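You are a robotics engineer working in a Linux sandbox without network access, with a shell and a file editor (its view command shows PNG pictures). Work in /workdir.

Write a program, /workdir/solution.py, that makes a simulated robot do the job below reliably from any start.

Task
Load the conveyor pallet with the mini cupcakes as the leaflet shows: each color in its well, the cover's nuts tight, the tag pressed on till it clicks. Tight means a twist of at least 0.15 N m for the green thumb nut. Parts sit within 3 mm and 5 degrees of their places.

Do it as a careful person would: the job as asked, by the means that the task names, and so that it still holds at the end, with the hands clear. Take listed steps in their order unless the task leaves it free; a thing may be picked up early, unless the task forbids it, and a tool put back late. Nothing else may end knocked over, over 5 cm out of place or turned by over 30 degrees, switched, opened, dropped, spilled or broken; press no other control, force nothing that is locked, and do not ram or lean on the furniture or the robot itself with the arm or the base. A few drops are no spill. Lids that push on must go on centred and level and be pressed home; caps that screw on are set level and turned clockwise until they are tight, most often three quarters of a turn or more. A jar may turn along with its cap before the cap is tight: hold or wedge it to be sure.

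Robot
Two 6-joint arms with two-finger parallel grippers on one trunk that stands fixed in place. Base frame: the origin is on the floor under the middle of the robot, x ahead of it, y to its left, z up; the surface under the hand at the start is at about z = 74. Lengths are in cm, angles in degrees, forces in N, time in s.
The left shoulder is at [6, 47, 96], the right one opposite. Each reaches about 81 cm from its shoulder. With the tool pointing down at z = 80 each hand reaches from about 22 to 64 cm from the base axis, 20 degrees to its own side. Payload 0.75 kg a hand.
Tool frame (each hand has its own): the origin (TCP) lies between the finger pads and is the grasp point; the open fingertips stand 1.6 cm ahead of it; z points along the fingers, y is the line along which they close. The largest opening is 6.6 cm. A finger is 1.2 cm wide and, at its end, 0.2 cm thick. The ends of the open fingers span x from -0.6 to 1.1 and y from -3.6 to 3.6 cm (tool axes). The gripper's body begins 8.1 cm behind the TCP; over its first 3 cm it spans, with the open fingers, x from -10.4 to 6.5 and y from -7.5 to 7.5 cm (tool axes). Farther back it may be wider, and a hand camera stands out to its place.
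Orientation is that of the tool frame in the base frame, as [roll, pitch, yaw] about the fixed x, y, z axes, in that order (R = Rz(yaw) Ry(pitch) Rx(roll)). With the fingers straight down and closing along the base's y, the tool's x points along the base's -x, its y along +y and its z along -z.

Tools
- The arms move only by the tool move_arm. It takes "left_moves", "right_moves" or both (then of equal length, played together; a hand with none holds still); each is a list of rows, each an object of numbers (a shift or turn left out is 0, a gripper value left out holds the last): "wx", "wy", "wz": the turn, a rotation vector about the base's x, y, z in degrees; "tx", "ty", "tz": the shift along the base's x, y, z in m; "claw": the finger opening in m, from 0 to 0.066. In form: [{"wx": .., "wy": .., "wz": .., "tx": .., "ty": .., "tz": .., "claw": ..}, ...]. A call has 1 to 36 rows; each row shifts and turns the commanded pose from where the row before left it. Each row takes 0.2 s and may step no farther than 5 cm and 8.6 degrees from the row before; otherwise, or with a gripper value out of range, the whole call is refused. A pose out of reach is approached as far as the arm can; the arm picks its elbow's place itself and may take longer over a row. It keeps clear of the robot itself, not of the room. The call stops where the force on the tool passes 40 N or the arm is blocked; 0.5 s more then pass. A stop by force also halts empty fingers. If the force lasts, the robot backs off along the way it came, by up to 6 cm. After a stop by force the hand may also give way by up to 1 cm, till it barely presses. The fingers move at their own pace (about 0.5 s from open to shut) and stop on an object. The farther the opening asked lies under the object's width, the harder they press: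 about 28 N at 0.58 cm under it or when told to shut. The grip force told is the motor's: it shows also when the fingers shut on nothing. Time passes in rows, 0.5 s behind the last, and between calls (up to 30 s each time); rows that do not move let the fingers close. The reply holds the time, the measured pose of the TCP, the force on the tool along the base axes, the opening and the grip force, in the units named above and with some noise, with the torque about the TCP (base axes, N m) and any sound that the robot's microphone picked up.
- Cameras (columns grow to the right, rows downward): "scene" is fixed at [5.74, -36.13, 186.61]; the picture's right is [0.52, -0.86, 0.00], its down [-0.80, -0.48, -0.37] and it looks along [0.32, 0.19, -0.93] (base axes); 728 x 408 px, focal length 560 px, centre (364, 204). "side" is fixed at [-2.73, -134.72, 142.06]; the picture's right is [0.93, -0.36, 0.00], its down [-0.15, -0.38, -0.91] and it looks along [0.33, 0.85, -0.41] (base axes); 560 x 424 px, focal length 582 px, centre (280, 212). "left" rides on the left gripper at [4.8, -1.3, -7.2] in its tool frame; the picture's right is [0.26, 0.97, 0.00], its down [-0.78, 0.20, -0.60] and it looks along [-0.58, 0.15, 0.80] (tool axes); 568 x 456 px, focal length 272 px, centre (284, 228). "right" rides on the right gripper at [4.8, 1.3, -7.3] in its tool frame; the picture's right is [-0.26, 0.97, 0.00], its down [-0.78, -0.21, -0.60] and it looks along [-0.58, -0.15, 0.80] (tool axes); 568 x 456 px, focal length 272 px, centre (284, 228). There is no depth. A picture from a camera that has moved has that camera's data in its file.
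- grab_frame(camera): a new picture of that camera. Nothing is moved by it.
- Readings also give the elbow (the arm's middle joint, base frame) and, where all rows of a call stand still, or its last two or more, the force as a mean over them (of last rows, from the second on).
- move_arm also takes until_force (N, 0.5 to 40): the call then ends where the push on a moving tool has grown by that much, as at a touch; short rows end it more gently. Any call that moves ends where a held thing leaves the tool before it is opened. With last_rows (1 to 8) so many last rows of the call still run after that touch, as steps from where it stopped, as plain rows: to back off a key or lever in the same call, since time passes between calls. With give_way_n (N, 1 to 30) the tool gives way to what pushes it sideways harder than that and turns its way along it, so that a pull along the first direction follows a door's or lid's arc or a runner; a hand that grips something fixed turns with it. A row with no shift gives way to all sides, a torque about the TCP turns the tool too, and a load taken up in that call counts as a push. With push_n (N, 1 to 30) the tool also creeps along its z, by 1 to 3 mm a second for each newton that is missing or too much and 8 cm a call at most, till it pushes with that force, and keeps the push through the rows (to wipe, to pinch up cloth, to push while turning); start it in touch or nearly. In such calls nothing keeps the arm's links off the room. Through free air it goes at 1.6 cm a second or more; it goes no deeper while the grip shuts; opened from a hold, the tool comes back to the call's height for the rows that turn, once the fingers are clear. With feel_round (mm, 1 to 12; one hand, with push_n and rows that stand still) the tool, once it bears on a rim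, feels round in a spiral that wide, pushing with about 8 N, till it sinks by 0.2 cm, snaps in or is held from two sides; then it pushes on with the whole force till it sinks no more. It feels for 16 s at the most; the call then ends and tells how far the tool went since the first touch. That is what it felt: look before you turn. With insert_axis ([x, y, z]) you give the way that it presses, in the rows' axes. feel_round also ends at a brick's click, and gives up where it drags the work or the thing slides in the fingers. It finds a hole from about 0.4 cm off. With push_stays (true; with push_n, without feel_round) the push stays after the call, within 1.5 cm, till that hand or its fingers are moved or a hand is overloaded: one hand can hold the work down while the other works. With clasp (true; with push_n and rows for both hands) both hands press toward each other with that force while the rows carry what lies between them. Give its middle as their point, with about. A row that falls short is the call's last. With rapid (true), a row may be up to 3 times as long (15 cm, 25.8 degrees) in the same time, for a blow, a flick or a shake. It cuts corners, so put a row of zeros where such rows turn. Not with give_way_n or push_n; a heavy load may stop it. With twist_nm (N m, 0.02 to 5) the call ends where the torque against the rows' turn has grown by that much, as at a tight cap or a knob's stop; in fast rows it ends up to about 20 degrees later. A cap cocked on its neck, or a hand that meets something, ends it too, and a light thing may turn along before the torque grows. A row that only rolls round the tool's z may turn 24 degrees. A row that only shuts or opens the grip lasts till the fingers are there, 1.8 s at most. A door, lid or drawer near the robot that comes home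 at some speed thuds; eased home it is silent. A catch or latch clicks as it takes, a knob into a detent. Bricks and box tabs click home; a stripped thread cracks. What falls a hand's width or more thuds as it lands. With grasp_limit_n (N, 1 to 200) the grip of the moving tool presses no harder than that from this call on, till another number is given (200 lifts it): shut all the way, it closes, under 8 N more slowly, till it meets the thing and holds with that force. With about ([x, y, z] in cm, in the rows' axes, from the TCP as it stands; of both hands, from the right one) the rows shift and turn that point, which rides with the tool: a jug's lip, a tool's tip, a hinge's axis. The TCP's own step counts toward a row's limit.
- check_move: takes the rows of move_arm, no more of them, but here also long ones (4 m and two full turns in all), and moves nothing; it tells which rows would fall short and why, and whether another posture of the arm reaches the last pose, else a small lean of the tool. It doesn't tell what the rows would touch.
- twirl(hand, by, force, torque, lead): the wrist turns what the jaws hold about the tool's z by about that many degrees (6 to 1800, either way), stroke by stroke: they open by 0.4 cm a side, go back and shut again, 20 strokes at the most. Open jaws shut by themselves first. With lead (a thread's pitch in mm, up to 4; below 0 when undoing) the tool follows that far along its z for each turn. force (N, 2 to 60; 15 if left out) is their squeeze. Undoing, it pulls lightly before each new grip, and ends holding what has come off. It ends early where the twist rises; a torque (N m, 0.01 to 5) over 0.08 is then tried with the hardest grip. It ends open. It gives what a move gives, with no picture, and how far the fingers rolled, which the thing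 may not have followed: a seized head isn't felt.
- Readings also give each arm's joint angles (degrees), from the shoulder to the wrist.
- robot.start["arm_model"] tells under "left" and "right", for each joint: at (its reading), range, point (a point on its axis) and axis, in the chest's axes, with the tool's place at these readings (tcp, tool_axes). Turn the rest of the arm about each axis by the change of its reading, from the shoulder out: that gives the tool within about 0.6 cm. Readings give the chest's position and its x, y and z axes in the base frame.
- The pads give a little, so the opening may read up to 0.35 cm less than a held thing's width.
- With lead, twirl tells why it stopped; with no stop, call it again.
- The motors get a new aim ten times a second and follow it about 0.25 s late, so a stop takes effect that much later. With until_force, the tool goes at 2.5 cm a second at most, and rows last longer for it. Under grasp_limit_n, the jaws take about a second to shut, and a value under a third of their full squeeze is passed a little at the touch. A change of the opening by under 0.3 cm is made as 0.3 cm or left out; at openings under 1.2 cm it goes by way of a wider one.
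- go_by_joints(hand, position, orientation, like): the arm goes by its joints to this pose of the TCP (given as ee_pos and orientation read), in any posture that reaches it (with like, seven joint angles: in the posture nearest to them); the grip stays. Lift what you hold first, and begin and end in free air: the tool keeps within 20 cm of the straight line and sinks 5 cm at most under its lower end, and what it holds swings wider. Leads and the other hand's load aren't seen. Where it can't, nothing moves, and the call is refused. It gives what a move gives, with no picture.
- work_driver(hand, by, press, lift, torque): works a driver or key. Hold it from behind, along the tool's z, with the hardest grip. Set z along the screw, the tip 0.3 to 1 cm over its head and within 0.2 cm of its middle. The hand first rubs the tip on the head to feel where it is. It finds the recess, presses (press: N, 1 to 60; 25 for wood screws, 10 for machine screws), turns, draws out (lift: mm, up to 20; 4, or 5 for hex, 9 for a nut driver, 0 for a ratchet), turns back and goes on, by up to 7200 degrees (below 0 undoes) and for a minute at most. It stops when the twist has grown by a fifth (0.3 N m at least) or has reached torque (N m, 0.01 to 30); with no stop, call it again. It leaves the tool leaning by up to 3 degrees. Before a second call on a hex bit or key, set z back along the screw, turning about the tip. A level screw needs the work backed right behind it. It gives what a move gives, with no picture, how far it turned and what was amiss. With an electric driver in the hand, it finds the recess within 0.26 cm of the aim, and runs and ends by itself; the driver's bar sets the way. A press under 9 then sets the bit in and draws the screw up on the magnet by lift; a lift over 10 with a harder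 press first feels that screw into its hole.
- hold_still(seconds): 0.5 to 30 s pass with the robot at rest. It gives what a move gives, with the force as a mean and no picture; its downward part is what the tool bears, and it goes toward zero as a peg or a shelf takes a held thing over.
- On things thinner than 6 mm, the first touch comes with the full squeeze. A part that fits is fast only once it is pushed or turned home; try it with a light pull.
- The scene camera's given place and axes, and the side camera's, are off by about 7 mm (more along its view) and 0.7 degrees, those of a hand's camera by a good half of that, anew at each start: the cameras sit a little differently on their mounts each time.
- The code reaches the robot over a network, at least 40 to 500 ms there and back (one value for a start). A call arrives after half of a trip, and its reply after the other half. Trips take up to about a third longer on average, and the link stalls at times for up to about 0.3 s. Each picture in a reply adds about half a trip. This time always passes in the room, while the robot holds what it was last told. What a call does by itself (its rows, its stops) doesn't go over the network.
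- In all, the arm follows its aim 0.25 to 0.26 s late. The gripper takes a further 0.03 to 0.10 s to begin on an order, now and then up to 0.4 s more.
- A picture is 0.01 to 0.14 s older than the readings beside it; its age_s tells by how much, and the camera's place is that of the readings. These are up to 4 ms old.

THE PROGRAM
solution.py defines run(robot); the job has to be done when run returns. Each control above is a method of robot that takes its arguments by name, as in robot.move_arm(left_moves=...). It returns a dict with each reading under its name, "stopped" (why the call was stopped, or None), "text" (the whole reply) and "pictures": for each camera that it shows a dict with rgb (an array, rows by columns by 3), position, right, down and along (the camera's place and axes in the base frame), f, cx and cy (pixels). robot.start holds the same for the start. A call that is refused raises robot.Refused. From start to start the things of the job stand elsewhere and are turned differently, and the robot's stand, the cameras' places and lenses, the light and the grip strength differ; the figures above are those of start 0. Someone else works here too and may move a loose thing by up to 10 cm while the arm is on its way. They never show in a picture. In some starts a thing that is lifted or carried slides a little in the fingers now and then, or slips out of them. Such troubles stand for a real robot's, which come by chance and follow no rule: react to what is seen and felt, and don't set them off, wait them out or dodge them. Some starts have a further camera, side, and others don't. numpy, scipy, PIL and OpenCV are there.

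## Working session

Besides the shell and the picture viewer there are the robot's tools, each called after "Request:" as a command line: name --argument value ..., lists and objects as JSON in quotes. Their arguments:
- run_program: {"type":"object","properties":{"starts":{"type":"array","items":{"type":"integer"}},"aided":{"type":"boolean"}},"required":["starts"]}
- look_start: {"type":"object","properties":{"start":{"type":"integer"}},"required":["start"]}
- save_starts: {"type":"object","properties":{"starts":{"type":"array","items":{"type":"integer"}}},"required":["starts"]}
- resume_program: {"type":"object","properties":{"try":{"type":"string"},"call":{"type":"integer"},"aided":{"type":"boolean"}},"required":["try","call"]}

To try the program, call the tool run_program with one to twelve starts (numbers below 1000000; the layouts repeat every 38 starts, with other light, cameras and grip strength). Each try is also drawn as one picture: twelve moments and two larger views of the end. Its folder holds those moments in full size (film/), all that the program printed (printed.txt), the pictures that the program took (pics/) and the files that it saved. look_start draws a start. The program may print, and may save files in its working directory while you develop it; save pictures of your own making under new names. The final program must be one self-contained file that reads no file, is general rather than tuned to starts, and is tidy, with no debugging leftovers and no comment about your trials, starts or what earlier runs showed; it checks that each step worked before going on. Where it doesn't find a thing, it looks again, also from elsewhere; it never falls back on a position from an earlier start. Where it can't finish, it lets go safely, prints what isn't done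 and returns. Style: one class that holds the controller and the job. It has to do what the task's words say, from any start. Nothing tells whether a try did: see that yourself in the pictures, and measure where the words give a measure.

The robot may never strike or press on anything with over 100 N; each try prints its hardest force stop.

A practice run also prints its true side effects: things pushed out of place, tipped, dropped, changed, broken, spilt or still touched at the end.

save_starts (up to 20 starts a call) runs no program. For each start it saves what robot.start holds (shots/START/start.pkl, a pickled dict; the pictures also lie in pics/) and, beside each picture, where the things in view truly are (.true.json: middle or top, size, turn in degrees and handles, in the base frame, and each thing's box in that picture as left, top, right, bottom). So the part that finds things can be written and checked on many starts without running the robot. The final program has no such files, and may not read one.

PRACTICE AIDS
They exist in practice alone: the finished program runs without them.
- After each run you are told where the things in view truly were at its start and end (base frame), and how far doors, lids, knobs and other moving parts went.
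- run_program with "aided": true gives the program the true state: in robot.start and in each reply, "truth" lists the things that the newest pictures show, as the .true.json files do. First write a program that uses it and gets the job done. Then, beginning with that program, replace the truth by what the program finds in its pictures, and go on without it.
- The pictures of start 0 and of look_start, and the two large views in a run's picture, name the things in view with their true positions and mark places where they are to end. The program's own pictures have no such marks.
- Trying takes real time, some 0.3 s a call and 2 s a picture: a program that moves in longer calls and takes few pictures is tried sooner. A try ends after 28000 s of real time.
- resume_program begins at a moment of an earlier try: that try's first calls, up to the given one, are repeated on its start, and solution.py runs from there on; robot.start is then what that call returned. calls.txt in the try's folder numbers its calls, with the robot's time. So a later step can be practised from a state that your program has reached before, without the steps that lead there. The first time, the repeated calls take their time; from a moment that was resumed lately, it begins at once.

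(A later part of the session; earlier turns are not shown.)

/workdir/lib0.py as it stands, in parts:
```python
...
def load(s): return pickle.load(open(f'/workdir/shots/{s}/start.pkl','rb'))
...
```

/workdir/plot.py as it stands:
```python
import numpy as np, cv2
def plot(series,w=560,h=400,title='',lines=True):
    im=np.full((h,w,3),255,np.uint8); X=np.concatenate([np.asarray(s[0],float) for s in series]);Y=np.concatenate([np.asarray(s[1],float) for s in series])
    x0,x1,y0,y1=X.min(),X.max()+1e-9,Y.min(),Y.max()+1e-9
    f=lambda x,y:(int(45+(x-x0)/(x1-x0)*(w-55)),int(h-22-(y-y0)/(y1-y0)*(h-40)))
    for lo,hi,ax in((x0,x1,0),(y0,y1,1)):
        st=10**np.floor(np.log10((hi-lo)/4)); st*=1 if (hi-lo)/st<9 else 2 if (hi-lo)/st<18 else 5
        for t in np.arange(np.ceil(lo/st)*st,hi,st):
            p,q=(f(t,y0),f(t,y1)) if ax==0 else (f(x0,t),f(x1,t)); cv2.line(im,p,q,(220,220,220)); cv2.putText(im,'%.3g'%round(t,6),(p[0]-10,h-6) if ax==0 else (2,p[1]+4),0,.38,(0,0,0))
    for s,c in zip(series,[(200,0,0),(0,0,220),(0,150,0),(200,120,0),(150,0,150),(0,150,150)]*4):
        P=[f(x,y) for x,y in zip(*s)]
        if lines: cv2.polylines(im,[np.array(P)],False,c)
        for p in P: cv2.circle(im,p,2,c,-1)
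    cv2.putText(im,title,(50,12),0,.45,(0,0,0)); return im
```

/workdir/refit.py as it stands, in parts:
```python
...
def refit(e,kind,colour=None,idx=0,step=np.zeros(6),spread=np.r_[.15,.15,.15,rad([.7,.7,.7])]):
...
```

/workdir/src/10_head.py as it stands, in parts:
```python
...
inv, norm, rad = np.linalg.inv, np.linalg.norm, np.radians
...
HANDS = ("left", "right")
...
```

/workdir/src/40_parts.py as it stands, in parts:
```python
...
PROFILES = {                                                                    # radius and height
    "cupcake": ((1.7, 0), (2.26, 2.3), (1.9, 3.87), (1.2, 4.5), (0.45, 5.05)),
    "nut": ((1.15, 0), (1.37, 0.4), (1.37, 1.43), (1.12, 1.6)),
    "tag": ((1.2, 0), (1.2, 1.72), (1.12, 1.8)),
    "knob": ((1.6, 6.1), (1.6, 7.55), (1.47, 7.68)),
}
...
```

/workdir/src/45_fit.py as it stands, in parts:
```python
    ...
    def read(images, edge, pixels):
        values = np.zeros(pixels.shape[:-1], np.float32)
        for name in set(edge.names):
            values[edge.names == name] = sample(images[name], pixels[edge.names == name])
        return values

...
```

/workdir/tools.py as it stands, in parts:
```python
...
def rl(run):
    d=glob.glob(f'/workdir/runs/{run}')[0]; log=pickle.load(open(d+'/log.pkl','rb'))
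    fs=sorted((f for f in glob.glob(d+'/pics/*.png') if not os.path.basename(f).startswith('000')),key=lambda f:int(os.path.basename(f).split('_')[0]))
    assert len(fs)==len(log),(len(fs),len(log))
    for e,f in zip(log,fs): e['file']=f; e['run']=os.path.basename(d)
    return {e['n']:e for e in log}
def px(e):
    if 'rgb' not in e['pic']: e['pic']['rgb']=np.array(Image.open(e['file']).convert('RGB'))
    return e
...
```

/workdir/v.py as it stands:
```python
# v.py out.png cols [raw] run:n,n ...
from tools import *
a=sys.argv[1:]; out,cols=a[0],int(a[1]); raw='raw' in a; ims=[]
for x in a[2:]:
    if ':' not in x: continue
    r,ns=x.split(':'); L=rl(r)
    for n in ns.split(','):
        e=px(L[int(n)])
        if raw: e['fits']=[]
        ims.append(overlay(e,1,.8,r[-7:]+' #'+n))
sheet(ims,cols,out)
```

Request:
run_program --starts '[3,21,29,31,33,34,35,20,15,27,16,5]' --aided true

```text
start 3: the program ran to its end; ended at 1407 s after 618 calls; force stops 0; side effects: none; picture: runs/030_start3/film.png
truly, at the start (base frame, cm): conveyor pallet middle [53.1, 1.0, 75.9], turned -86.0 degrees; nest plate middle [51.1, -39.9, 75.8], turned 2.0 degrees; pink mini cupcake middle [31.1, -7.8, 76.7], turned 57.0 degrees; white mini cupcake middle [29.4, 11.7, 76.7], turned -94.0 degrees; brown mini cupcake middle [34.8, 3.0, 76.7], turned 0.0 degrees; white mini cupcake middle [29.7, 21.0, 76.7], turned 90.0 degrees; brown mini cupcake middle [37.2, 10.4, 76.7], turned -27.0 degrees; pink mini cupcake middle [49.0, -26.6, 76.7], turned 93.0 degrees; clear cover middle [46.8, 42.5, 77.9], turned -108.0 degrees; green thumb nut middle [35.4, 22.2, 74.8], turned 122.0 degrees; green thumb nut middle [52.2, 22.6, 74.8], turned 93.0 degrees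; orange tag middle [61.0, -20.7, 74.9], turned -154.0 degrees
truly, at the end (base frame, cm): conveyor pallet middle [42.4, -0.6, 75.9], turned -87.0 degrees; nest plate middle [42.4, -0.6, 77.8], turned 93.0 degrees; pink mini cupcake middle [45.5, 6.3, 77.9], turned 74.0 degrees; white mini cupcake middle [45.8, -0.4, 77.9], turned -166.0 degrees; brown mini cupcake middle [46.1, -7.2, 77.9], turned -12.0 degrees; white mini cupcake middle [38.7, 5.9, 77.9], turned 93.0 degrees; brown mini cupcake middle [38.9, -0.7, 77.9], turned -7.0 degrees; pink mini cupcake middle [39.3, -7.7, 77.9], turned 109.0 degrees; clear cover middle [42.4, -0.5, 80.5], turned -87.0 degrees; green thumb nut middle [41.6, 13.1, 77.8], turned 22.0 degrees; green thumb nut middle [43.3, -14.3, 77.8], turned 146.0 degrees; orange tag middle [37.7, -14.7, 76.1], turned -126.0 degrees
The pallet is loaded.

start 21: the program ran to its end; ended at 1349 s after 630 calls; force stops 0; side effects: none; picture: runs/030_start21/film.png
truly, at the start (base frame, cm): conveyor pallet middle [49.7, 1.2, 75.9], turned -95.0 degrees; nest plate middle [44.2, -41.4, 75.8], turned -86.0 degrees; pink mini cupcake middle [23.8, 2.6, 76.7], turned 177.0 degrees; white mini cupcake middle [32.6, 27.0, 76.7], turned -68.0 degrees; brown mini cupcake middle [33.0, 5.2, 76.7], turned -4.0 degrees; white mini cupcake middle [24.6, -4.4, 76.7], turned 172.0 degrees; brown mini cupcake middle [32.8, 18.3, 76.7], turned -24.0 degrees; pink mini cupcake middle [57.0, -23.1, 76.7], turned -141.0 degrees; clear cover middle [44.0, 41.5, 77.9], turned 4.0 degrees; green thumb nut middle [44.7, 23.8, 74.8], turned 36.0 degrees; green thumb nut middle [48.5, 29.1, 74.8], turned -124.0 degrees; orange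 tag middle [37.1, -13.3, 74.9], turned -27.0 degrees
truly, at the end (base frame, cm): conveyor pallet middle [39.9, -1.6, 75.9], turned -93.0 degrees; nest plate middle [39.9, -1.6, 77.8], turned -93.0 degrees; pink mini cupcake middle [43.6, 5.1, 77.9], turned 143.0 degrees; white mini cupcake middle [36.9, 5.3, 77.9], turned -87.0 degrees; brown mini cupcake middle [42.8, -8.7, 77.9], turned 142.0 degrees; white mini cupcake middle [43.2, -1.9, 77.9], turned 152.0 degrees; brown mini cupcake middle [36.5, -1.3, 77.9], turned -12.0 degrees; pink mini cupcake middle [36.0, -8.1, 77.9], turned -160.0 degrees; clear cover middle [40.0, -1.5, 80.5], turned -93.0 degrees; green thumb nut middle [39.2, -15.3, 77.8], turned 36.0 degrees; green thumb nut middle [40.6, 12.1, 77.8], turned 120.0 degrees; orange tag middle [33.6, -15.1, 76.1], turned 7.0 degrees
The pallet is loaded.

start 29: the program ran to its end; ended at 1085 s after 617 calls; force stops 0; side effects: none; picture: runs/030_start29/film.png
truly, at the start (base frame, cm): conveyor pallet middle [46.5, -9.9, 75.9], turned -89.0 degrees; nest plate middle [50.7, -50.2, 75.8], turned 175.0 degrees; pink mini cupcake middle [40.1, -34.1, 76.7], turned 71.0 degrees; white mini cupcake middle [33.5, 6.0, 76.7], turned -43.0 degrees; brown mini cupcake middle [31.8, -9.6, 76.7], turned -3.0 degrees; white mini cupcake middle [32.9, -19.0, 76.7], turned 54.0 degrees; brown mini cupcake middle [30.3, -1.9, 76.7], turned -52.0 degrees; pink mini cupcake middle [32.1, -34.4, 76.7], turned 126.0 degrees; clear cover middle [45.7, 20.5, 77.9], turned 10.0 degrees; green thumb nut middle [24.1, -6.3, 74.8], turned -93.0 degrees; green thumb nut middle [60.6, 1.0, 74.8], turned 161.0 degrees; orange tag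 middle [23.2, -12.3, 74.9], turned -82.0 degrees
truly, at the end (base frame, cm): conveyor pallet middle [45.4, -6.1, 75.9], turned -84.0 degrees; nest plate middle [45.4, -6.2, 77.8], turned -84.0 degrees; pink mini cupcake middle [48.1, 1.0, 77.9], turned 105.0 degrees; white mini cupcake middle [41.4, 0.2, 77.9], turned -80.0 degrees; brown mini cupcake middle [49.4, -12.5, 77.9], turned -13.0 degrees; white mini cupcake middle [48.7, -5.8, 77.9], turned 14.0 degrees; brown mini cupcake middle [41.9, -6.7, 77.9], turned -76.0 degrees; pink mini cupcake middle [42.7, -13.3, 77.9], turned 147.0 degrees; clear cover middle [45.4, -6.2, 80.5], turned -84.0 degrees; green thumb nut middle [46.8, -19.8, 77.8], turned -69.0 degrees; green thumb nut middle [44.8, 6.0, 78.3], turned -147.0 degrees; orange tag middle [29.9, -23.8, 74.9], turned 163.0 degrees
At 106 s: the green nut isn't where it should be
At 134 s: the green nut isn't where it should be
At 906 s: the nut isn't on its stud
At 932 s: the green nut isn't where it should be
At 960 s: the green nut isn't where it should be
At 1078 s: no hand can bring the green nut to its place
Not done: green nut, orange tag

start 31: the program ran to its end; ended at 1398 s after 683 calls; force stops 0; side effects: none; picture: runs/030_start31/film.png
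truly, at the start (base frame, cm): conveyor pallet middle [55.3, -19.3, 75.9], turned -90.0 degrees; nest plate middle [51.5, -51.9, 75.8], turned -2.0 degrees; pink mini cupcake middle [30.5, -29.4, 76.7], turned 84.0 degrees; white mini cupcake middle [56.4, 7.3, 76.7], turned -36.0 degrees; brown mini cupcake middle [40.0, -4.6, 76.7], turned -2.0 degrees; white mini cupcake middle [31.9, -10.4, 76.7], turned 4.0 degrees; brown mini cupcake middle [44.3, 9.4, 76.7], turned 119.0 degrees; pink mini cupcake middle [42.7, -39.0, 76.7], turned 174.0 degrees; clear cover middle [53.6, 26.3, 77.9], turned 6.0 degrees; green thumb nut middle [28.9, -4.2, 74.8], turned -95.0 degrees; green thumb nut middle [59.8, 0.7, 74.8], turned 167.0 degrees; orange tag middle [42.4, -26.5, 74.9], turned 54.0 degrees
truly, at the end (base frame, cm): conveyor pallet middle [43.4, -9.3, 75.9], turned -87.0 degrees; nest plate middle [43.4, -9.2, 77.8], turned 93.0 degrees; pink mini cupcake middle [40.4, -16.2, 77.9], turned 101.0 degrees; white mini cupcake middle [39.7, -2.7, 77.9], turned -47.0 degrees; brown mini cupcake middle [47.2, -15.9, 77.9], turned 0.0 degrees; white mini cupcake middle [46.9, -9.1, 77.9], turned -23.0 degrees; brown mini cupcake middle [40.1, -9.5, 77.9], turned 78.0 degrees; pink mini cupcake middle [46.5, -2.2, 77.9], turned -153.0 degrees; clear cover middle [43.5, -9.2, 80.5], turned -87.0 degrees; green thumb nut middle [44.2, -22.9, 77.8], turned -80.0 degrees; green thumb nut middle [42.7, 4.4, 77.8], turned 122.0 degrees; orange tag middle [38.6, -23.3, 76.1], turned 115.0 degrees
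The pallet is loaded.

start 33: the program ran to its end; ended at 1355 s after 691 calls; force stops 0; side effects: none; picture: runs/030_start33/film.png
truly, at the start (base frame, cm): conveyor pallet middle [56.8, -4.8, 75.9], turned -88.0 degrees; nest plate middle [47.3, -38.0, 75.8], turned 1.0 degrees; pink mini cupcake middle [39.9, -16.2, 76.7], turned 147.0 degrees; white mini cupcake middle [39.6, 16.3, 76.7], turned 106.0 degrees; brown mini cupcake middle [38.6, -2.1, 76.7], turned 4.0 degrees; white mini cupcake middle [35.7, -9.2, 76.7], turned 88.0 degrees; brown mini cupcake middle [41.6, 5.2, 76.7], turned 0.0 degrees; pink mini cupcake middle [45.3, -26.6, 76.7], turned -100.0 degrees; clear cover middle [65.3, 36.1, 77.9], turned 14.0 degrees; green thumb nut middle [50.6, 16.6, 74.8], turned -142.0 degrees; green thumb nut middle [68.7, 20.4, 74.8], turned -9.0 degrees; orange tag middle [63.2, -26.6, 74.9], turned -13.0 degrees
truly, at the end (base frame, cm): conveyor pallet middle [47.0, -4.6, 75.9], turned -85.0 degrees; nest plate middle [47.1, -4.5, 77.8], turned 96.0 degrees; pink mini cupcake middle [49.9, 2.5, 77.9], turned 152.0 degrees; white mini cupcake middle [43.0, 1.8, 77.9], turned 115.0 degrees; brown mini cupcake middle [43.7, -4.8, 77.9], turned -22.0 degrees; white mini cupcake middle [50.4, -4.3, 77.9], turned 53.0 degrees; brown mini cupcake middle [51.0, -11.0, 77.9], turned -11.0 degrees; pink mini cupcake middle [44.2, -11.7, 77.9], turned -94.0 degrees; clear cover middle [47.1, -4.5, 80.5], turned -84.0 degrees; green thumb nut middle [45.7, 9.0, 77.8], turned 105.0 degrees; green thumb nut middle [48.3, -18.2, 77.8], turned -19.0 degrees; orange tag middle [42.7, -18.9, 76.1], turned 54.0 degrees
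At 536 s: the cover isn't where it should be
The pallet is loaded.

start 34: the program ran to its end; ended at 1440 s after 718 calls; force stops 0; side effects: none; picture: runs/030_start34/film.png
truly, at the start (base frame, cm): conveyor pallet middle [59.9, -3.0, 75.9], turned -88.0 degrees; nest plate middle [51.3, -44.9, 75.8], turned -165.0 degrees; pink mini cupcake middle [42.8, -14.8, 76.7], turned 90.0 degrees; white mini cupcake middle [40.6, 22.7, 76.7], turned -70.0 degrees; brown mini cupcake middle [42.7, 0.3, 76.7], turned 10.0 degrees; white mini cupcake middle [39.9, -7.8, 76.7], turned 58.0 degrees; brown mini cupcake middle [40.5, 10.5, 76.7], turned -24.0 degrees; pink mini cupcake middle [40.4, -22.0, 76.7], turned 118.0 degrees; clear cover middle [60.4, 37.4, 77.9], turned 170.0 degrees; green thumb nut middle [63.6, 17.8, 74.8], turned -170.0 degrees; green thumb nut middle [48.8, 16.2, 74.8], turned -178.0 degrees; orange tag middle [33.1, 0.8, 74.9], turned 55.0 degrees
truly, at the end (base frame, cm): conveyor pallet middle [46.7, -4.4, 75.9], turned -87.0 degrees; nest plate middle [46.6, -4.5, 77.8], turned -87.0 degrees; pink mini cupcake middle [49.6, 2.4, 77.9], turned 94.0 degrees; white mini cupcake middle [43.0, 2.1, 77.9], turned -83.0 degrees; brown mini cupcake middle [50.3, -11.2, 77.9], turned 13.0 degrees; white mini cupcake middle [49.8, -4.3, 77.9], turned 15.0 degrees; brown mini cupcake middle [43.4, -4.6, 77.9], turned -6.0 degrees; pink mini cupcake middle [43.6, -11.4, 77.9], turned 135.0 degrees; clear cover middle [46.6, -4.5, 80.5], turned 93.0 degrees; green thumb nut middle [47.4, -18.1, 77.8], turned -142.0 degrees; green thumb nut middle [45.9, 9.2, 77.8], turned 68.0 degrees; orange tag middle [41.8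, -18.5, 76.1], turned 119.0 degrees
The pallet is loaded.

start 35: the program ran to its end; ended at 1695 s after 754 calls; force stops 1, the hardest at 40 N; side effects: none; picture: runs/030_start35/film.png
truly, at the start (base frame, cm): conveyor pallet middle [56.5, -13.5, 75.9], turned -90.0 degrees; nest plate middle [54.7, -55.9, 75.8], turned 17.0 degrees; pink mini cupcake middle [37.1, -34.9, 76.7], turned -132.0 degrees; white mini cupcake middle [47.0, 8.6, 76.7], turned -115.0 degrees; brown mini cupcake middle [39.9, -10.5, 76.7], turned 13.0 degrees; white mini cupcake middle [34.9, -20.1, 76.7], turned 42.0 degrees; brown mini cupcake middle [41.0, -2.1, 76.7], turned 59.0 degrees; pink mini cupcake middle [54.5, -39.2, 76.7], turned -9.0 degrees; clear cover middle [48.4, 23.2, 77.9], turned -1.0 degrees; green thumb nut middle [44.5, -23.3, 74.8], turned -90.0 degrees; green thumb nut middle [34.3, -1.1, 74.8], turned -145.0 degrees; orange tag middle [64.2, -34.3, 74.9], turned 107.0 degrees; cupcake pallet leaflet middle [82.8, -17.1, 87.3], turned -90.0 degrees
truly, at the end (base frame, cm): conveyor pallet middle [46.4, -5.2, 75.9], turned -85.0 degrees; nest plate middle [46.3, -5.3, 77.8], turned 95.0 degrees; pink mini cupcake middle [49.1, 1.7, 77.9], turned -130.0 degrees; white mini cupcake middle [42.3, 1.1, 77.9], turned -19.0 degrees; brown mini cupcake middle [43.1, -5.5, 77.9], turned 3.0 degrees; white mini cupcake middle [49.8, -4.9, 77.9], turned 17.0 degrees; brown mini cupcake middle [50.3, -11.6, 77.9], turned 48.0 degrees; pink mini cupcake middle [43.6, -12.3, 77.9], turned 25.0 degrees; clear cover middle [46.3, -5.3, 80.5], turned 95.0 degrees; green thumb nut middle [47.6, -18.9, 77.8], turned -69.0 degrees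; green thumb nut middle [45.2, 8.4, 77.8], turned 74.0 degrees; orange tag middle [42.1, -19.5, 76.1], turned -159.0 degrees
At 573 s: the right hand doesn't get to its place
At 750 s: stopped in row 6 (left hand): the held thing left the tool; the commanded pose is now the measured one
At 1587 s: stopped in row 11 (right hand): the force on the tool passed its limit at 40 N (the readings are from after the stop); the commanded pose is now the measured one
The pallet is loaded.

start 20: the program ran to its end; ended at 1216 s after 617 calls; force stops 0; side effects: none; picture: runs/030_start20/film.png
truly, at the start (base frame, cm): conveyor pallet middle [46.5, -8.5, 75.9], turned -90.0 degrees; nest plate middle [38.9, -51.2, 75.8], turned 51.0 degrees; pink mini cupcake middle [58.1, -30.0, 76.7], turned -138.0 degrees; white mini cupcake middle [42.9, 13.8, 76.7], turned 77.0 degrees; brown mini cupcake middle [31.7, 1.0, 76.7], turned -1.0 degrees; white mini cupcake middle [30.0, -11.7, 76.7], turned 63.0 degrees; brown mini cupcake middle [27.2, 12.3, 76.7], turned -91.0 degrees; pink mini cupcake middle [26.0, -22.2, 76.7], turned 170.0 degrees; clear cover middle [51.5, 31.6, 77.9], turned -19.0 degrees; green thumb nut middle [57.6, -1.2, 74.8], turned -2.0 degrees; green thumb nut middle [60.5, 10.2, 74.8], turned -95.0 degrees; orange tag middle [32.6, -21.5, 74.9], turned 22.0 degrees
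truly, at the end (base frame, cm): conveyor pallet middle [44.0, -7.3, 75.9], turned -87.0 degrees; nest plate middle [43.9, -7.2, 77.8], turned 93.0 degrees; pink mini cupcake middle [40.9, -14.2, 77.9], turned -75.0 degrees; white mini cupcake middle [40.2, -0.8, 77.9], turned 81.0 degrees; brown mini cupcake middle [40.4, -7.4, 77.9], turned -27.0 degrees; white mini cupcake middle [47.3, -7.2, 77.9], turned 37.0 degrees; brown mini cupcake middle [47.6, -14.0, 77.9], turned -133.0 degrees; pink mini cupcake middle [47.1, -0.3, 77.9], turned 173.0 degrees; clear cover middle [44.1, -7.3, 80.5], turned -87.0 degrees; green thumb nut middle [43.2, 6.4, 77.8], turned 65.0 degrees; green thumb nut middle [44.8, -21.0, 77.8], turned -148.0 degrees; orange tag middle [39.2, -21.4, 76.1], turned 58.0 degrees
At 67 s: the green nut isn't where it should be
The pallet is loaded.

start 15: the program ran to its end; ended at 1366 s after 638 calls; force stops 0; side effects: none; picture: runs/030_start15/film.png
truly, at the start (base frame, cm): conveyor pallet middle [50.3, -7.7, 75.9], turned -92.0 degrees; nest plate middle [47.0, -43.0, 75.8], turned -2.0 degrees; pink mini cupcake middle [30.5, -19.7, 76.7], turned 80.0 degrees; white mini cupcake middle [33.9, 10.6, 76.7], turned 12.0 degrees; brown mini cupcake middle [30.2, -5.1, 76.7], turned -173.0 degrees; white mini cupcake middle [36.5, -12.4, 76.7], turned 51.0 degrees; brown mini cupcake middle [33.0, 2.4, 76.7], turned -3.0 degrees; pink mini cupcake middle [41.7, -30.6, 76.7], turned 49.0 degrees; clear cover middle [41.6, 32.5, 77.9], turned 106.0 degrees; green thumb nut middle [50.8, 12.2, 74.8], turned 48.0 degrees; green thumb nut middle [62.6, -5.0, 74.8], turned -58.0 degrees; orange tag middle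 [62.3, -15.5, 74.9], turned 6.0 degrees
truly, at the end (base frame, cm): conveyor pallet middle [46.3, -5.1, 75.9], turned -89.0 degrees; nest plate middle [46.3, -5.0, 77.8], turned 91.0 degrees; pink mini cupcake middle [49.6, 1.9, 77.9], turned 50.0 degrees; white mini cupcake middle [42.7, 1.8, 77.9], turned 11.0 degrees; brown mini cupcake middle [42.9, -5.1, 77.9], turned 158.0 degrees; white mini cupcake middle [49.7, -4.9, 77.9], turned 19.0 degrees; brown mini cupcake middle [49.7, -11.9, 77.9], turned -18.0 degrees; pink mini cupcake middle [42.9, -11.8, 77.9], turned 65.0 degrees; clear cover middle [46.3, -5.0, 80.5], turned 91.0 degrees; green thumb nut middle [46.1, 8.6, 77.8], turned -72.0 degrees; green thumb nut middle [46.5, -18.8, 77.8], turned 22.0 degrees; orange tag middle [40.9, -19.0, 76.1], turned 21.0 degrees
The pallet is loaded.

start 27: the program ran to its end; ended at 1486 s after 703 calls; force stops 0; side effects: none; picture: runs/030_start27/film.png
truly, at the start (base frame, cm): conveyor pallet middle [51.5, 1.5, 75.9], turned -90.0 degrees; nest plate middle [45.2, -39.5, 75.8], turned 26.0 degrees; pink mini cupcake middle [34.6, -10.1, 76.7], turned 97.0 degrees; white mini cupcake middle [30.8, 16.8, 76.7], turned -77.0 degrees; brown mini cupcake middle [38.5, 16.7, 76.7], turned 101.0 degrees; white mini cupcake middle [32.5, 5.2, 76.7], turned 61.0 degrees; brown mini cupcake middle [58.4, 28.9, 76.7], turned -88.0 degrees; pink mini cupcake middle [39.3, -21.0, 76.7], turned -156.0 degrees; clear cover middle [39.3, 41.5, 77.9], turned -101.0 degrees; green thumb nut middle [63.6, 15.2, 74.8], turned -82.0 degrees; green thumb nut middle [59.1, 21.7, 74.8], turned -19.0 degrees; orange tag middle [63.6, 7.4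, 74.9], turned -168.0 degrees
truly, at the end (base frame, cm): conveyor pallet middle [42.8, 1.5, 75.9], turned -85.0 degrees; nest plate middle [42.8, 1.6, 77.8], turned 95.0 degrees; pink mini cupcake middle [45.5, 8.6, 77.9], turned 54.0 degrees; white mini cupcake middle [46.0, 1.8, 77.9], turned -41.0 degrees; brown mini cupcake middle [46.6, -5.0, 77.9], turned 77.0 degrees; white mini cupcake middle [38.7, 8.1, 77.9], turned 36.0 degrees; brown mini cupcake middle [39.3, 1.3, 77.9], turned -99.0 degrees; pink mini cupcake middle [40.0, -5.3, 77.9], turned -153.0 degrees; clear cover middle [42.8, 1.6, 80.5], turned -86.0 degrees; green thumb nut middle [41.7, 15.2, 77.8], turned 140.0 degrees; green thumb nut middle [43.9, -12.1, 77.8], turned 44.0 degrees; orange tag middle [38.3, -12.7, 76.1], turned -154.0 degrees
At 374 s: the pink cupcake isn't where it should be
At 483 s: the white cupcake isn't where it should be
The pallet is loaded.

start 16: the program ran to its end; ended at 1455 s after 682 calls; force stops 0; side effects: none; picture: runs/030_start16/film.png
truly, at the start (base frame, cm): conveyor pallet middle [53.0, -7.8, 75.9], turned -91.0 degrees; nest plate middle [64.4, -35.9, 75.8], turned -8.0 degrees; pink mini cupcake middle [39.1, -16.8, 76.7], turned -143.0 degrees; white mini cupcake middle [31.6, 11.4, 76.7], turned -175.0 degrees; brown mini cupcake middle [35.4, 1.1, 76.7], turned 15.0 degrees; white mini cupcake middle [37.1, -7.3, 76.7], turned 51.0 degrees; brown mini cupcake middle [51.6, 16.3, 76.7], turned -144.0 degrees; pink mini cupcake middle [31.1, -15.3, 76.7], turned -125.0 degrees; clear cover middle [40.0, 37.7, 77.9], turned -91.0 degrees; green thumb nut middle [65.4, 14.8, 74.8], turned -107.0 degrees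; green thumb nut middle [64.5, 26.8, 74.8], turned -10.0 degrees; orange tag middle [41.8, 0.1, 74.9], turned 13.0 degrees
truly, at the end (base frame, cm): conveyor pallet middle [44.5, -3.7, 75.9], turned -86.0 degrees; nest plate middle [44.4, -3.7, 77.8], turned 94.0 degrees; pink mini cupcake middle [47.3, 3.3, 77.9], turned -109.0 degrees; white mini cupcake middle [40.6, 2.9, 77.9], turned -156.0 degrees; brown mini cupcake middle [48.2, -10.3, 77.9], turned 3.0 degrees; white mini cupcake middle [47.8, -3.4, 77.9], turned 23.0 degrees; brown mini cupcake middle [41.0, -3.8, 77.9], turned -141.0 degrees; pink mini cupcake middle [41.5, -10.6, 77.9], turned -121.0 degrees; clear cover middle [44.5, -3.8, 80.5], turned -86.0 degrees; green thumb nut middle [45.5, -17.4, 77.8], turned -97.0 degrees; green thumb nut middle [43.5, 10.0, 77.8], turned -104.0 degrees; orange tag middle [39.9, -17.9, 76.1], turned 74.0 degrees
The pallet is loaded.

start 5: the program ran to its end; ended at 1531 s after 698 calls; force stops 0; side effects: none; picture: runs/030_start5/film.png
truly, at the start (base frame, cm): conveyor pallet middle [50.0, -16.7, 75.9], turned -93.0 degrees; nest plate middle [48.2, -55.1, 75.8], turned 151.0 degrees; pink mini cupcake middle [33.7, -26.5, 76.7], turned -73.0 degrees; white mini cupcake middle [55.0, 6.1, 76.7], turned 94.0 degrees; brown mini cupcake middle [36.9, -11.1, 76.7], turned 7.0 degrees; white mini cupcake middle [34.4, 6.7, 76.7], turned 71.0 degrees; brown mini cupcake middle [24.3, 1.3, 76.7], turned 167.0 degrees; pink mini cupcake middle [25.2, -30.1, 76.7], turned 69.0 degrees; clear cover middle [38.7, 28.3, 77.9], turned 89.0 degrees; green thumb nut middle [30.8, -6.2, 74.8], turned 79.0 degrees; green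 thumb nut middle [43.0, 7.6, 74.8], turned -93.0 degrees; orange tag middle [48.5, -36.8, 74.9], turned -92.0 degrees
truly, at the end (base frame, cm): conveyor pallet middle [38.0, -8.1, 75.9], turned -90.0 degrees; nest plate middle [38.1, -8.1, 77.8], turned -90.0 degrees; pink mini cupcake middle [34.6, -14.9, 77.9], turned -86.0 degrees; white mini cupcake middle [41.5, -8.2, 77.9], turned 7.0 degrees; brown mini cupcake middle [41.4, -15.1, 77.9], turned 6.0 degrees; white mini cupcake middle [34.9, -1.3, 77.9], turned 83.0 degrees; brown mini cupcake middle [34.6, -8.2, 77.9], turned 46.0 degrees; pink mini cupcake middle [41.6, -1.3, 77.9], turned 82.0 degrees; clear cover middle [38.1, -8.1, 80.5], turned 90.0 degrees; green thumb nut middle [38.0, -21.8, 77.8], turned 46.0 degrees; green thumb nut middle [38.1, 5.6, 77.8], turned 178.0 degrees; orange tag middle [32.4, -21.9, 76.1], turned -18.0 degrees
At 157 s: the pink cupcake isn't where it should be
The pallet is loaded.
```

```bash
cd /workdir; cat > lg.sh <<'E'
# lg.sh dir pattern before after [nth]
grep -n -E "$2" runs/$1/log.txt | sed -n "${5:-1}p" | cut -d: -f1 | (read n; sed -n "$((n-$3)),$((n+$4))p" runs/$1/log.txt) | sed -E 's/ +/ /g; s/\[ /[/g; s/ \]/]/g; s/<fill//; s/<attempt//' | cut -c1-175
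E
bash lg.sh 030_start29 MISHAP 4 0 1; bash lg.sh 030_start29 MISHAP 5 0 2; echo; bash lg.sh 030_start29 MISHAP 22 14 3
```

```text
t106 reach_for<take<put_aside left [60.5 0.87 76.21] err [-0.07 0.07 -0.13] [0.2 0.1 -0.2] F [-0.2, 0.4, 0.2] w 3.9 
 #21 reach_for left green nut BAD p0.56 l301 s1 true [60.6, 1.0, 74.8] tilt 0 off [0.22 -0.45 0.]
== FAILED take RuntimeError("the green nut isn't where it should be")
== FAILED put_aside RuntimeError("the green nut isn't where it should be")
== MISHAP the green nut isn't where it should be
 #24 reach_for left green nut ok p0.97 l218 s0 true [60.6, 1.0, 74.8] tilt 0 off [0.23 -0.44 0.]
t134 reach_for<take<put_aside left [60.52 0.89 76.21] err [-0.22 0.05 -0.11] [0.2 0.2 -0.1] F [7.0, -5.8, -1.6] w 3.81 
 #25 reach_for left green nut BAD p0.57 l315 s1 true [60.6, 1.0, 74.8] tilt 0 off [0.23 -0.44 0.]
== FAILED take RuntimeError("the green nut isn't where it should be")
== FAILED put_aside RuntimeError("the green nut isn't where it should be")
== MISHAP the green nut isn't where it should be

 #143 reach_for left green nut ok p0.86 l310 s1 true [23.6, 19.2, 74.8] tilt 0 off [0.25 -0.19 0.]
t882 settle<reach_for<take left [23.66 18.97 76.08] err [-0.16 0.09 -0.04] [-0. 0.1 0.] F [0.4, -0.8, -0.8] w 3.87 
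t883 settle<reach_for<take left [23.66 18.97 76.08] err [-0.08 0.08 0.05] [0.2 0.1 -0.1] F [0.4, -0.5, -2.2] w 3.87 
t884 settle<reach_for<take left [23.66 18.97 76.08] err [-0.06 0.06 -0.] [0.3 0.1 -0.2] F [1.6, -1.2, -0.6] w 3.87 
GRIP left nut 2.59 12.8
t889 take<fetch<set_on_stud left [23.64 19. 79.07] err [0.07 -0.02 0.06] [-0.1 -0.1 0.] F [0.6, -0.9, -1.9] w 2.59 
 #144 watch left green nut ok p1.00 l191 s0 true [23.5, 19.2, 77.6] tilt 0 off [0.32 -0.14 0.11] rel [0.26 0.01 2.11] tl 0.4
t895 travel<hover<set_on_stud left [44.22 6.94 83.61] err [0.4 -0.19 -0.14] [-0.5 -0.3 0.2] F [-3.3, 3.6, -0.8] w 2.59 
 #145 watch left pallet ok p0.99 l744 s2 true [45.4, -6.2, 75.9] tilt 0 off [0.04 -0.25 -0.01]
 #145 watch left green nut ok p1.00 l190 s1 true [43.6, 7.7, 82.3] tilt 1 off [0.21 -0.31 0.07] rel [0.26 0.02 2.16] tl 1.1
t898 hover<set_on_stud<screw_on left [44.17 6.95 80.37] err [0.14 -0.01 -0.08] [-0.3 0.1 0.1] F [-0.6, 1.1, -1.1] w 2.59 
 #146 watch left pallet ok p1.00 l839 s1 true [45.4, -6.2, 75.9] tilt 0 off [0.03 -0.24 -0.01]
 #146 watch left green nut ok p1.00 l189 s0 true [43.9, 7.5, 79.0] tilt 0 off [0.12 -0.32 0.05] rel [0.25 0.02 2.18] tl 0.7
t899 settle<hover<set_on_stud left [44.14 6.98 80.39] err [0.06 -0.08 0.3] [-0.1 -0.1 0.1] F [-0.3, 0.2, -1.0] w 2.59 
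t901 settle<hover<set_on_stud left [44.14 6.98 80.39] err [0.13 -0.18 0.22] [-0.4 -0.3 -0.2] F [-4.5, 5.9, -0.8] w 2.59 
t902 settle<hover<set_on_stud left [44.14 6.98 80.39] err [-0.07 0.08 -0.09] [0.2 0. 0.2] F [-1.1, 2.0, -0.5] w 2.59 
t904 lower<set_on_stud<screw_on left [44.14 6.98 79.54] err [-0.13 0.18 -0.56] [0.4 0.3 0.] F [4.4, -4.3, 4.3] w 2.59 
 #147 watch left pallet ok p0.99 l896 s3 true [45.4, -6.1, 75.9] tilt 0 off [0.01 -0.33 -0.01]
 #147 watch left green nut ok p1.00 l189 s0 true [44.1, 7.3, 78.6] tilt 1 off [0.25 -0.31 0.1] rel [0.24 0.03 2.19] tl 0.6
 #148 screw_on left pallet ok p1.00 l904 s0 true [45.4, -6.1, 75.9] tilt 0 off [0. -0.32 -0.01]
 #148 screw_on left green nut BAD p0.26 l272 s14 true [44.8, 6.0, 78.3] tilt 90 off [-0.68 1.22 0.1] rel [-13.7 -0. 3.6] tl 0.1
== FAILED screw_on RuntimeError("the nut isn't on its stud")
== MISHAP the nut isn't on its stud
== WITHDRAW
t910 rise<withdraw<withdraw left [44.3 6.8 84.11] err [0.1 -0.03 -0.02] [-0.1 -0.2 0.] F [-0.4, 0.9, -0.8] w 4.58 
t914 travel<park<withdraw left [1. 19.5 100.] err [0.01 0.16 -0.21] [-0.1 -0.1 -0.1] F [0.3, 1.4, -1.6] w 4.58 
== survey t914
t919 travel<aim_camera<recheck left [41. 10.48 94.62] err [0.03 0.19 -0.03] [0.1 -0.1 0.3] F [-1.2, 1.4, -1.5] w 6.59 
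 #149 recheck left pallet ok p1.00 l581 s2 true [45.4, -6.1, 75.9] tilt 0 off [-0.01 -0.33 -0.01]
 #149 recheck left green nut BAD p0.22 l122 s2 true [44.8, 6.0, 78.3] tilt 90 off [-0.7 1.21 0.1] rel [-13.7 0. 3.6] tl 0.1
t921 travel<aim_camera<recheck left [37.15 14.48 92.04] err [-0.23 0.23 -0.31] [0.3 0.2 -0.2] F [3.2, -4.0, -0.4] w 6.59 
 #150 recheck left pallet ok p1.00 l528 s1 true [45.4, -6.1, 75.9] tilt 0 off [-0.01 -0.32 -0.01]
 #150 recheck left green nut ok p0.75 l112 s6 true [44.8, 6.0, 78.3] tilt 90 off [-0.12 -0.1 0.41] rel [-12.34 0.45 3.9] tl 0.2
t925 travel<park<recheck left [1. 19.5 100.] err [-0.04 -0.08 -0.03] [-0. -0.2 -0.] F [1.5, 2.0, -2.5] w 6.59 
 #151 search scene pallet ok p1.00 l372 s0 true [45.4, -6.1, 75.9] tilt 0 off [-0.03 -0.32 -0.01]
 #151 search scene leaflet ok p1.00 l248 s0 
 #151 search scene orange tag ok p1.00 l31 s0 true [23.2, -12.3, 74.9] tilt 0 off [-0.13 -0.08 0.]
```

```bash
cd /workdir && python3 v.py v/a.png 3 030_start29:21,25,146,147,148,150
```

```text
(no output)
```

View /workdir/v/a.png

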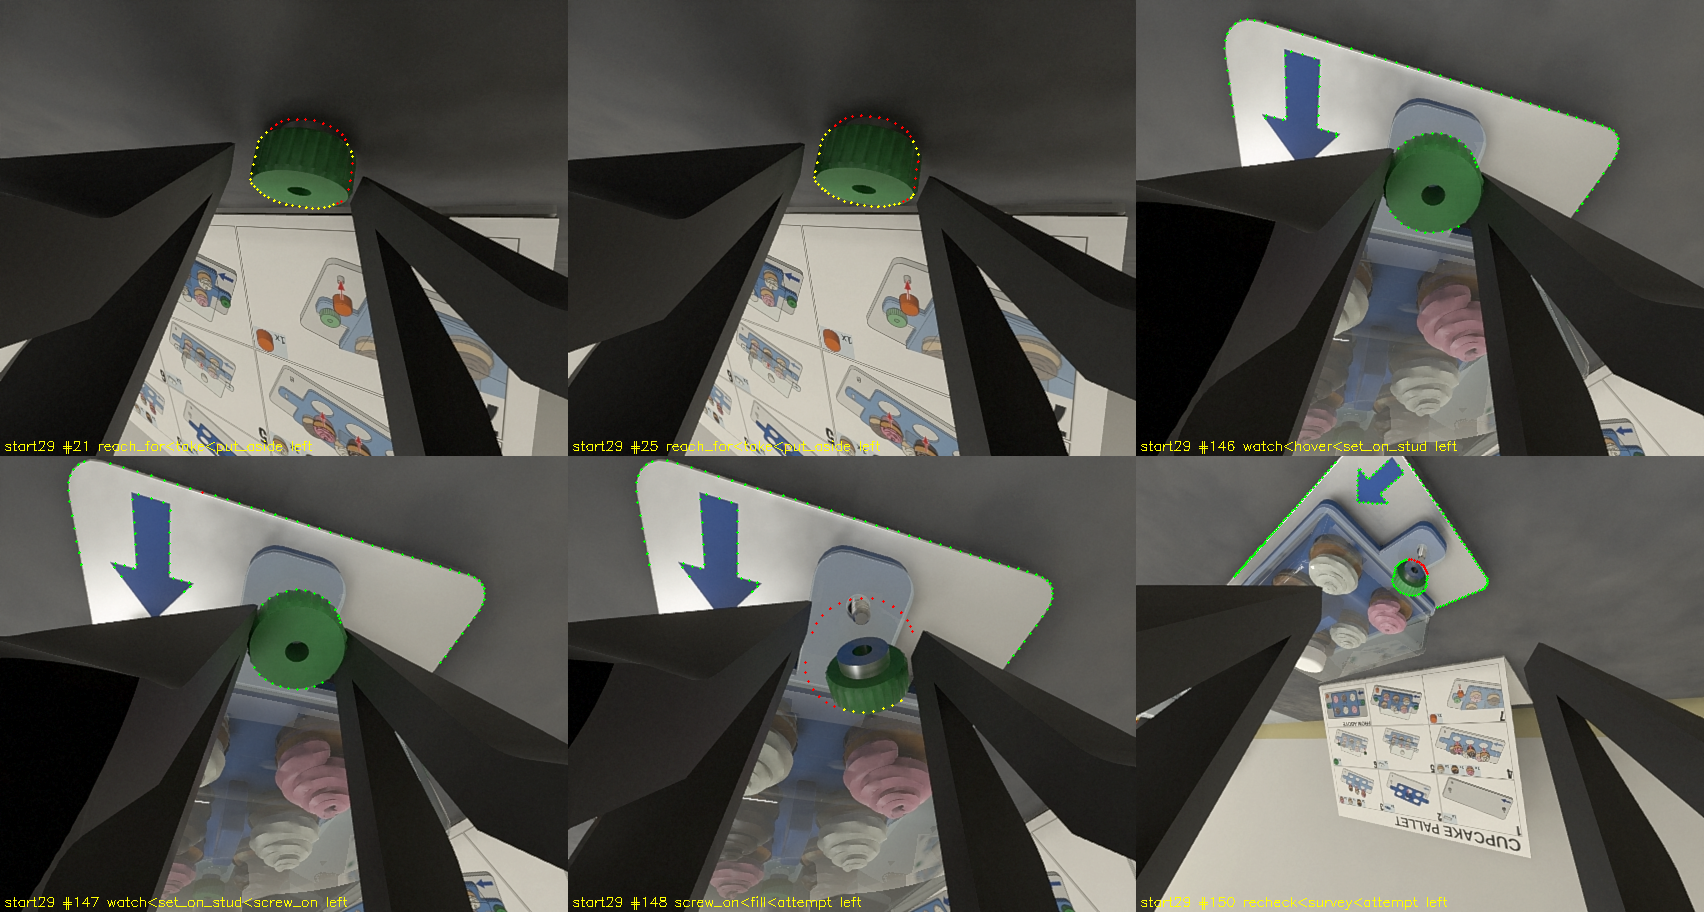

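```bash
cd /workdir && cat > t.py <<'E'
from tools import *
import re
for d in sorted(glob.glob('runs/030_*')+glob.glob('runs/028_*')):
    L={e['n']:e for e in pickle.load(open(d+'/log.pkl','rb'))}; lines=open(d+'/log.txt').read().split('\n'); out=[]
    for i,l in enumerate(lines):
        if re.match(r't\d+ lower<(set_on_stud|screw_on)',l):
            n=int(re.match(r'\s+#(\d+)',lines[i+1])[1]); r=[]
            for k in (n-1,n):
                e=L[k]; P=[p for kk,c,p in e['things'] if kk=='pallet'][0]; h=e['tools'][e['cam']]
                N=min((p for kk,c,p in e['things'] if kk=='nut'),key=lambda p:norm((p-h)[:3,3])); M=(inv(P)@N)[:3,3]; M[0]=abs(M[0])-13.7
                T=min((a for a in e['truth'] if 'nut' in a['name']),key=lambda a:norm(a['centre']-h[:3,3])); r.append((M,T['centre'][2]-74.8,T['tilt']))
            out.append('%s est%s true z%.1f t%d (bias before %.2f)'%(e['cam'][0],r[1][0],r[1][1],r[1][2],r[0][0][2]-r[0][1]))
    print(d[5:],' | '.join(out))
E
python3 t.py
```

```text
028_start0 r est[-0.1   0.01  3.53] true z3.6 t0 (bias before -0.08)
028_start1 l est[-0.11  0.07  3.51] true z3.6 t0 (bias before -0.12)
028_start24 l est[-0.06  0.07  3.57] true z3.6 t0 (bias before -0.05) | r est[-0.06  0.02  3.59] true z3.6 t0 (bias before -0.02)
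028_start6 l est[-0.09  0.03  3.53] true z3.6 t0 (bias before -0.01) | r est[-0.06  0.02  3.6 ] true z3.6 t0 (bias before -0.04)
028_start8 l est[-0.1   0.08  3.52] true z3.6 t0 (bias before -0.03) | r est[-0.1   0.04  3.54] true z3.6 t0 (bias before -0.12)
028_start9 l est[-0.12  0.07  3.53] true z3.6 t0 (bias before -0.02) | r est[-0.08  0.    3.55] true z3.6 t0 (bias before -0.04)
030_start15 l est[-0.08  0.02  3.59] true z3.7 t0 (bias before 0.00) | r est[-0.08  0.01  3.57] true z3.6 t0 (bias before -0.10)
030_start16 r est[-0.06 -0.    3.57] true z3.6 t0 (bias before -0.09) | l est[-0.06  0.05  3.57] true z3.6 t0 (bias before -0.07)
030_start20 l est[-0.06  0.06  3.58] true z3.6 t0 (bias before -0.04) | r est[-0.08  0.01  3.56] true z3.6 t0 (bias before -0.06)
030_start21 l est[-0.06  0.02  3.6 ] true z3.6 t0 (bias before -0.01) | r est[-0.07  0.    3.56] true z3.6 t0 (bias before -0.05)
030_start27 l est[-0.05  0.08  3.6 ] true z3.6 t0 (bias before -0.08) | r est[-0.03  0.04  3.62] true z3.6 t0 (bias before 0.01)
030_start29 r est[-0.09  0.01  3.56] true z3.6 t0 (bias before -0.07) | l est[-0.24  0.18  3.9 ] true z3.8 t1 (bias before 0.04)
030_start3 l est[-0.07  0.06  3.6 ] true z3.6 t0 (bias before 0.02) | r est[-0.06  0.02  3.58] true z3.6 t0 (bias before 0.04)
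030_start31 l est[-0.08  0.07  3.54] true z3.6 t0 (bias before -0.05) | r est[-0.04  0.23  3.85] true z3.8 t2 (bias before 0.04)
030_start33 l est[-0.08  0.07  3.55] true z3.6 t0 (bias before -0.07) | r est[-0.08  0.01  3.58] true z3.6 t0 (bias before 0.01)
030_start34 l est[-0.05  0.06  3.58] true z3.6 t0 (bias before -0.01) | r est[-0.05  0.02  3.59] true z3.6 t0 (bias before -0.03)
030_start35 r est[-0.09  0.22  3.78] true z3.8 t1 (bias before -0.02) | l est[-0.05  0.05  3.58] true z3.6 t0 (bias before -0.02)
030_start5 l est[-0.08  0.04  3.59] true z3.6 t0 (bias before 0.06) | r est[-0.1   0.02  3.51] true z3.6 t0 (bias before -0.02)
```

```bash
cd /workdir && cat > t.py <<'E'
from refit import *
import tools,refit as RF
S=[]
for st in (29,3,31,35,16,20,5):
    L=rl('030_start%d'%st); c=0
    for n,e in L.items():
        if e['cam'] in HANDS and any(f[0]=='nut' for f in e['fits']):
            ts=[t for t in e['things'] if t[0]=='nut']; idx=int(np.argmin([norm((t[2]-e['tools'][e['cam']])[:3,3]) for t in ts]))
            d=norm((ts[idx][2]-e['eye'])[:3,3]); c+=1
            if d<12 and (e['tag'].startswith('reach_for') or c%5==0) and not(st==29 and n>147): px(e); S.append((e,idx))
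print(len(S))
for prof in [((1.15,0),(1.37,.4),(1.37,1.43),(1.12,1.6)),((1.37,.4),(1.37,1.43),(1.12,1.6)),((1.37,.4),(1.37,1.6)),((1.35,.4),(1.35,1.5),(1.25,1.6)),((1.2,.4),(1.37,.5),(1.37,1.5),(1.2,1.6)),((1.2,.3),(1.37,.4),(1.37,1.5),(1.25,1.6)),((1.25,.4),(1.4,.5),(1.4,1.5),(1.25,1.6))]:
    PROFILES['nut']=prof; R=[]; B=[]
    for e,idx in S:
        f=refit(e,'nut',None,idx,spread=np.r_[.15,.15,.05,rad([.5,.5,.5])])
        if f and f.length>60:
            R.append((f.part,np.minimum(np.abs(f.miss),3).mean(),f.bias))
            if e['tag'].startswith('screw_on'):
                P=[p for k,c,p in e['things'] if k=='pallet'][0]; M=(inv(P)@e['eye']@f.pose)[:3,3]; B.append((abs(M[0])-13.7,M[1]))
    R=np.array(R); print(prof,'part',np.percentile(R[:,0],[0,5,25]),'miss %.3f bias %.2f'%(R[:,1].mean(),R[:,2].mean()),'off',np.mean(B,0))
E
python3 t.py
```

```text
76
((1.15, 0), (1.37, 0.4), (1.37, 1.43), (1.12, 1.6)) part [0.56 0.8  0.97] miss 0.606 bias -0.08 off [-0.04  0.02]
((1.37, 0.4), (1.37, 1.43), (1.12, 1.6)) part [0.78 0.93 0.97] miss 0.563 bias -0.04 off [-0.04  0.02]
((1.37, 0.4), (1.37, 1.6)) part [0.63 0.66 0.72] miss 1.077 bias -0.29 off [-0.04  0.02]
((1.35, 0.4), (1.35, 1.5), (1.25, 1.6)) part [0.84 0.9  0.97] miss 0.649 bias -0.07 off [-0.02  0.01]
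((1.2, 0.4), (1.37, 0.5), (1.37, 1.5), (1.2, 1.6)) part [0.61 0.94 1.  ] miss 0.551 bias -0.12 off [-0.01  0.01]
((1.2, 0.3), (1.37, 0.4), (1.37, 1.5), (1.25, 1.6)) part [0.76 0.91 0.97] miss 0.687 bias -0.21 off [-0.03  0.02]
((1.25, 0.4), (1.4, 0.5), (1.4, 1.5), (1.25, 1.6)) part [0.64 0.9  1.  ] miss 0.687 bias -0.31 off [-0.03  0.02]
```

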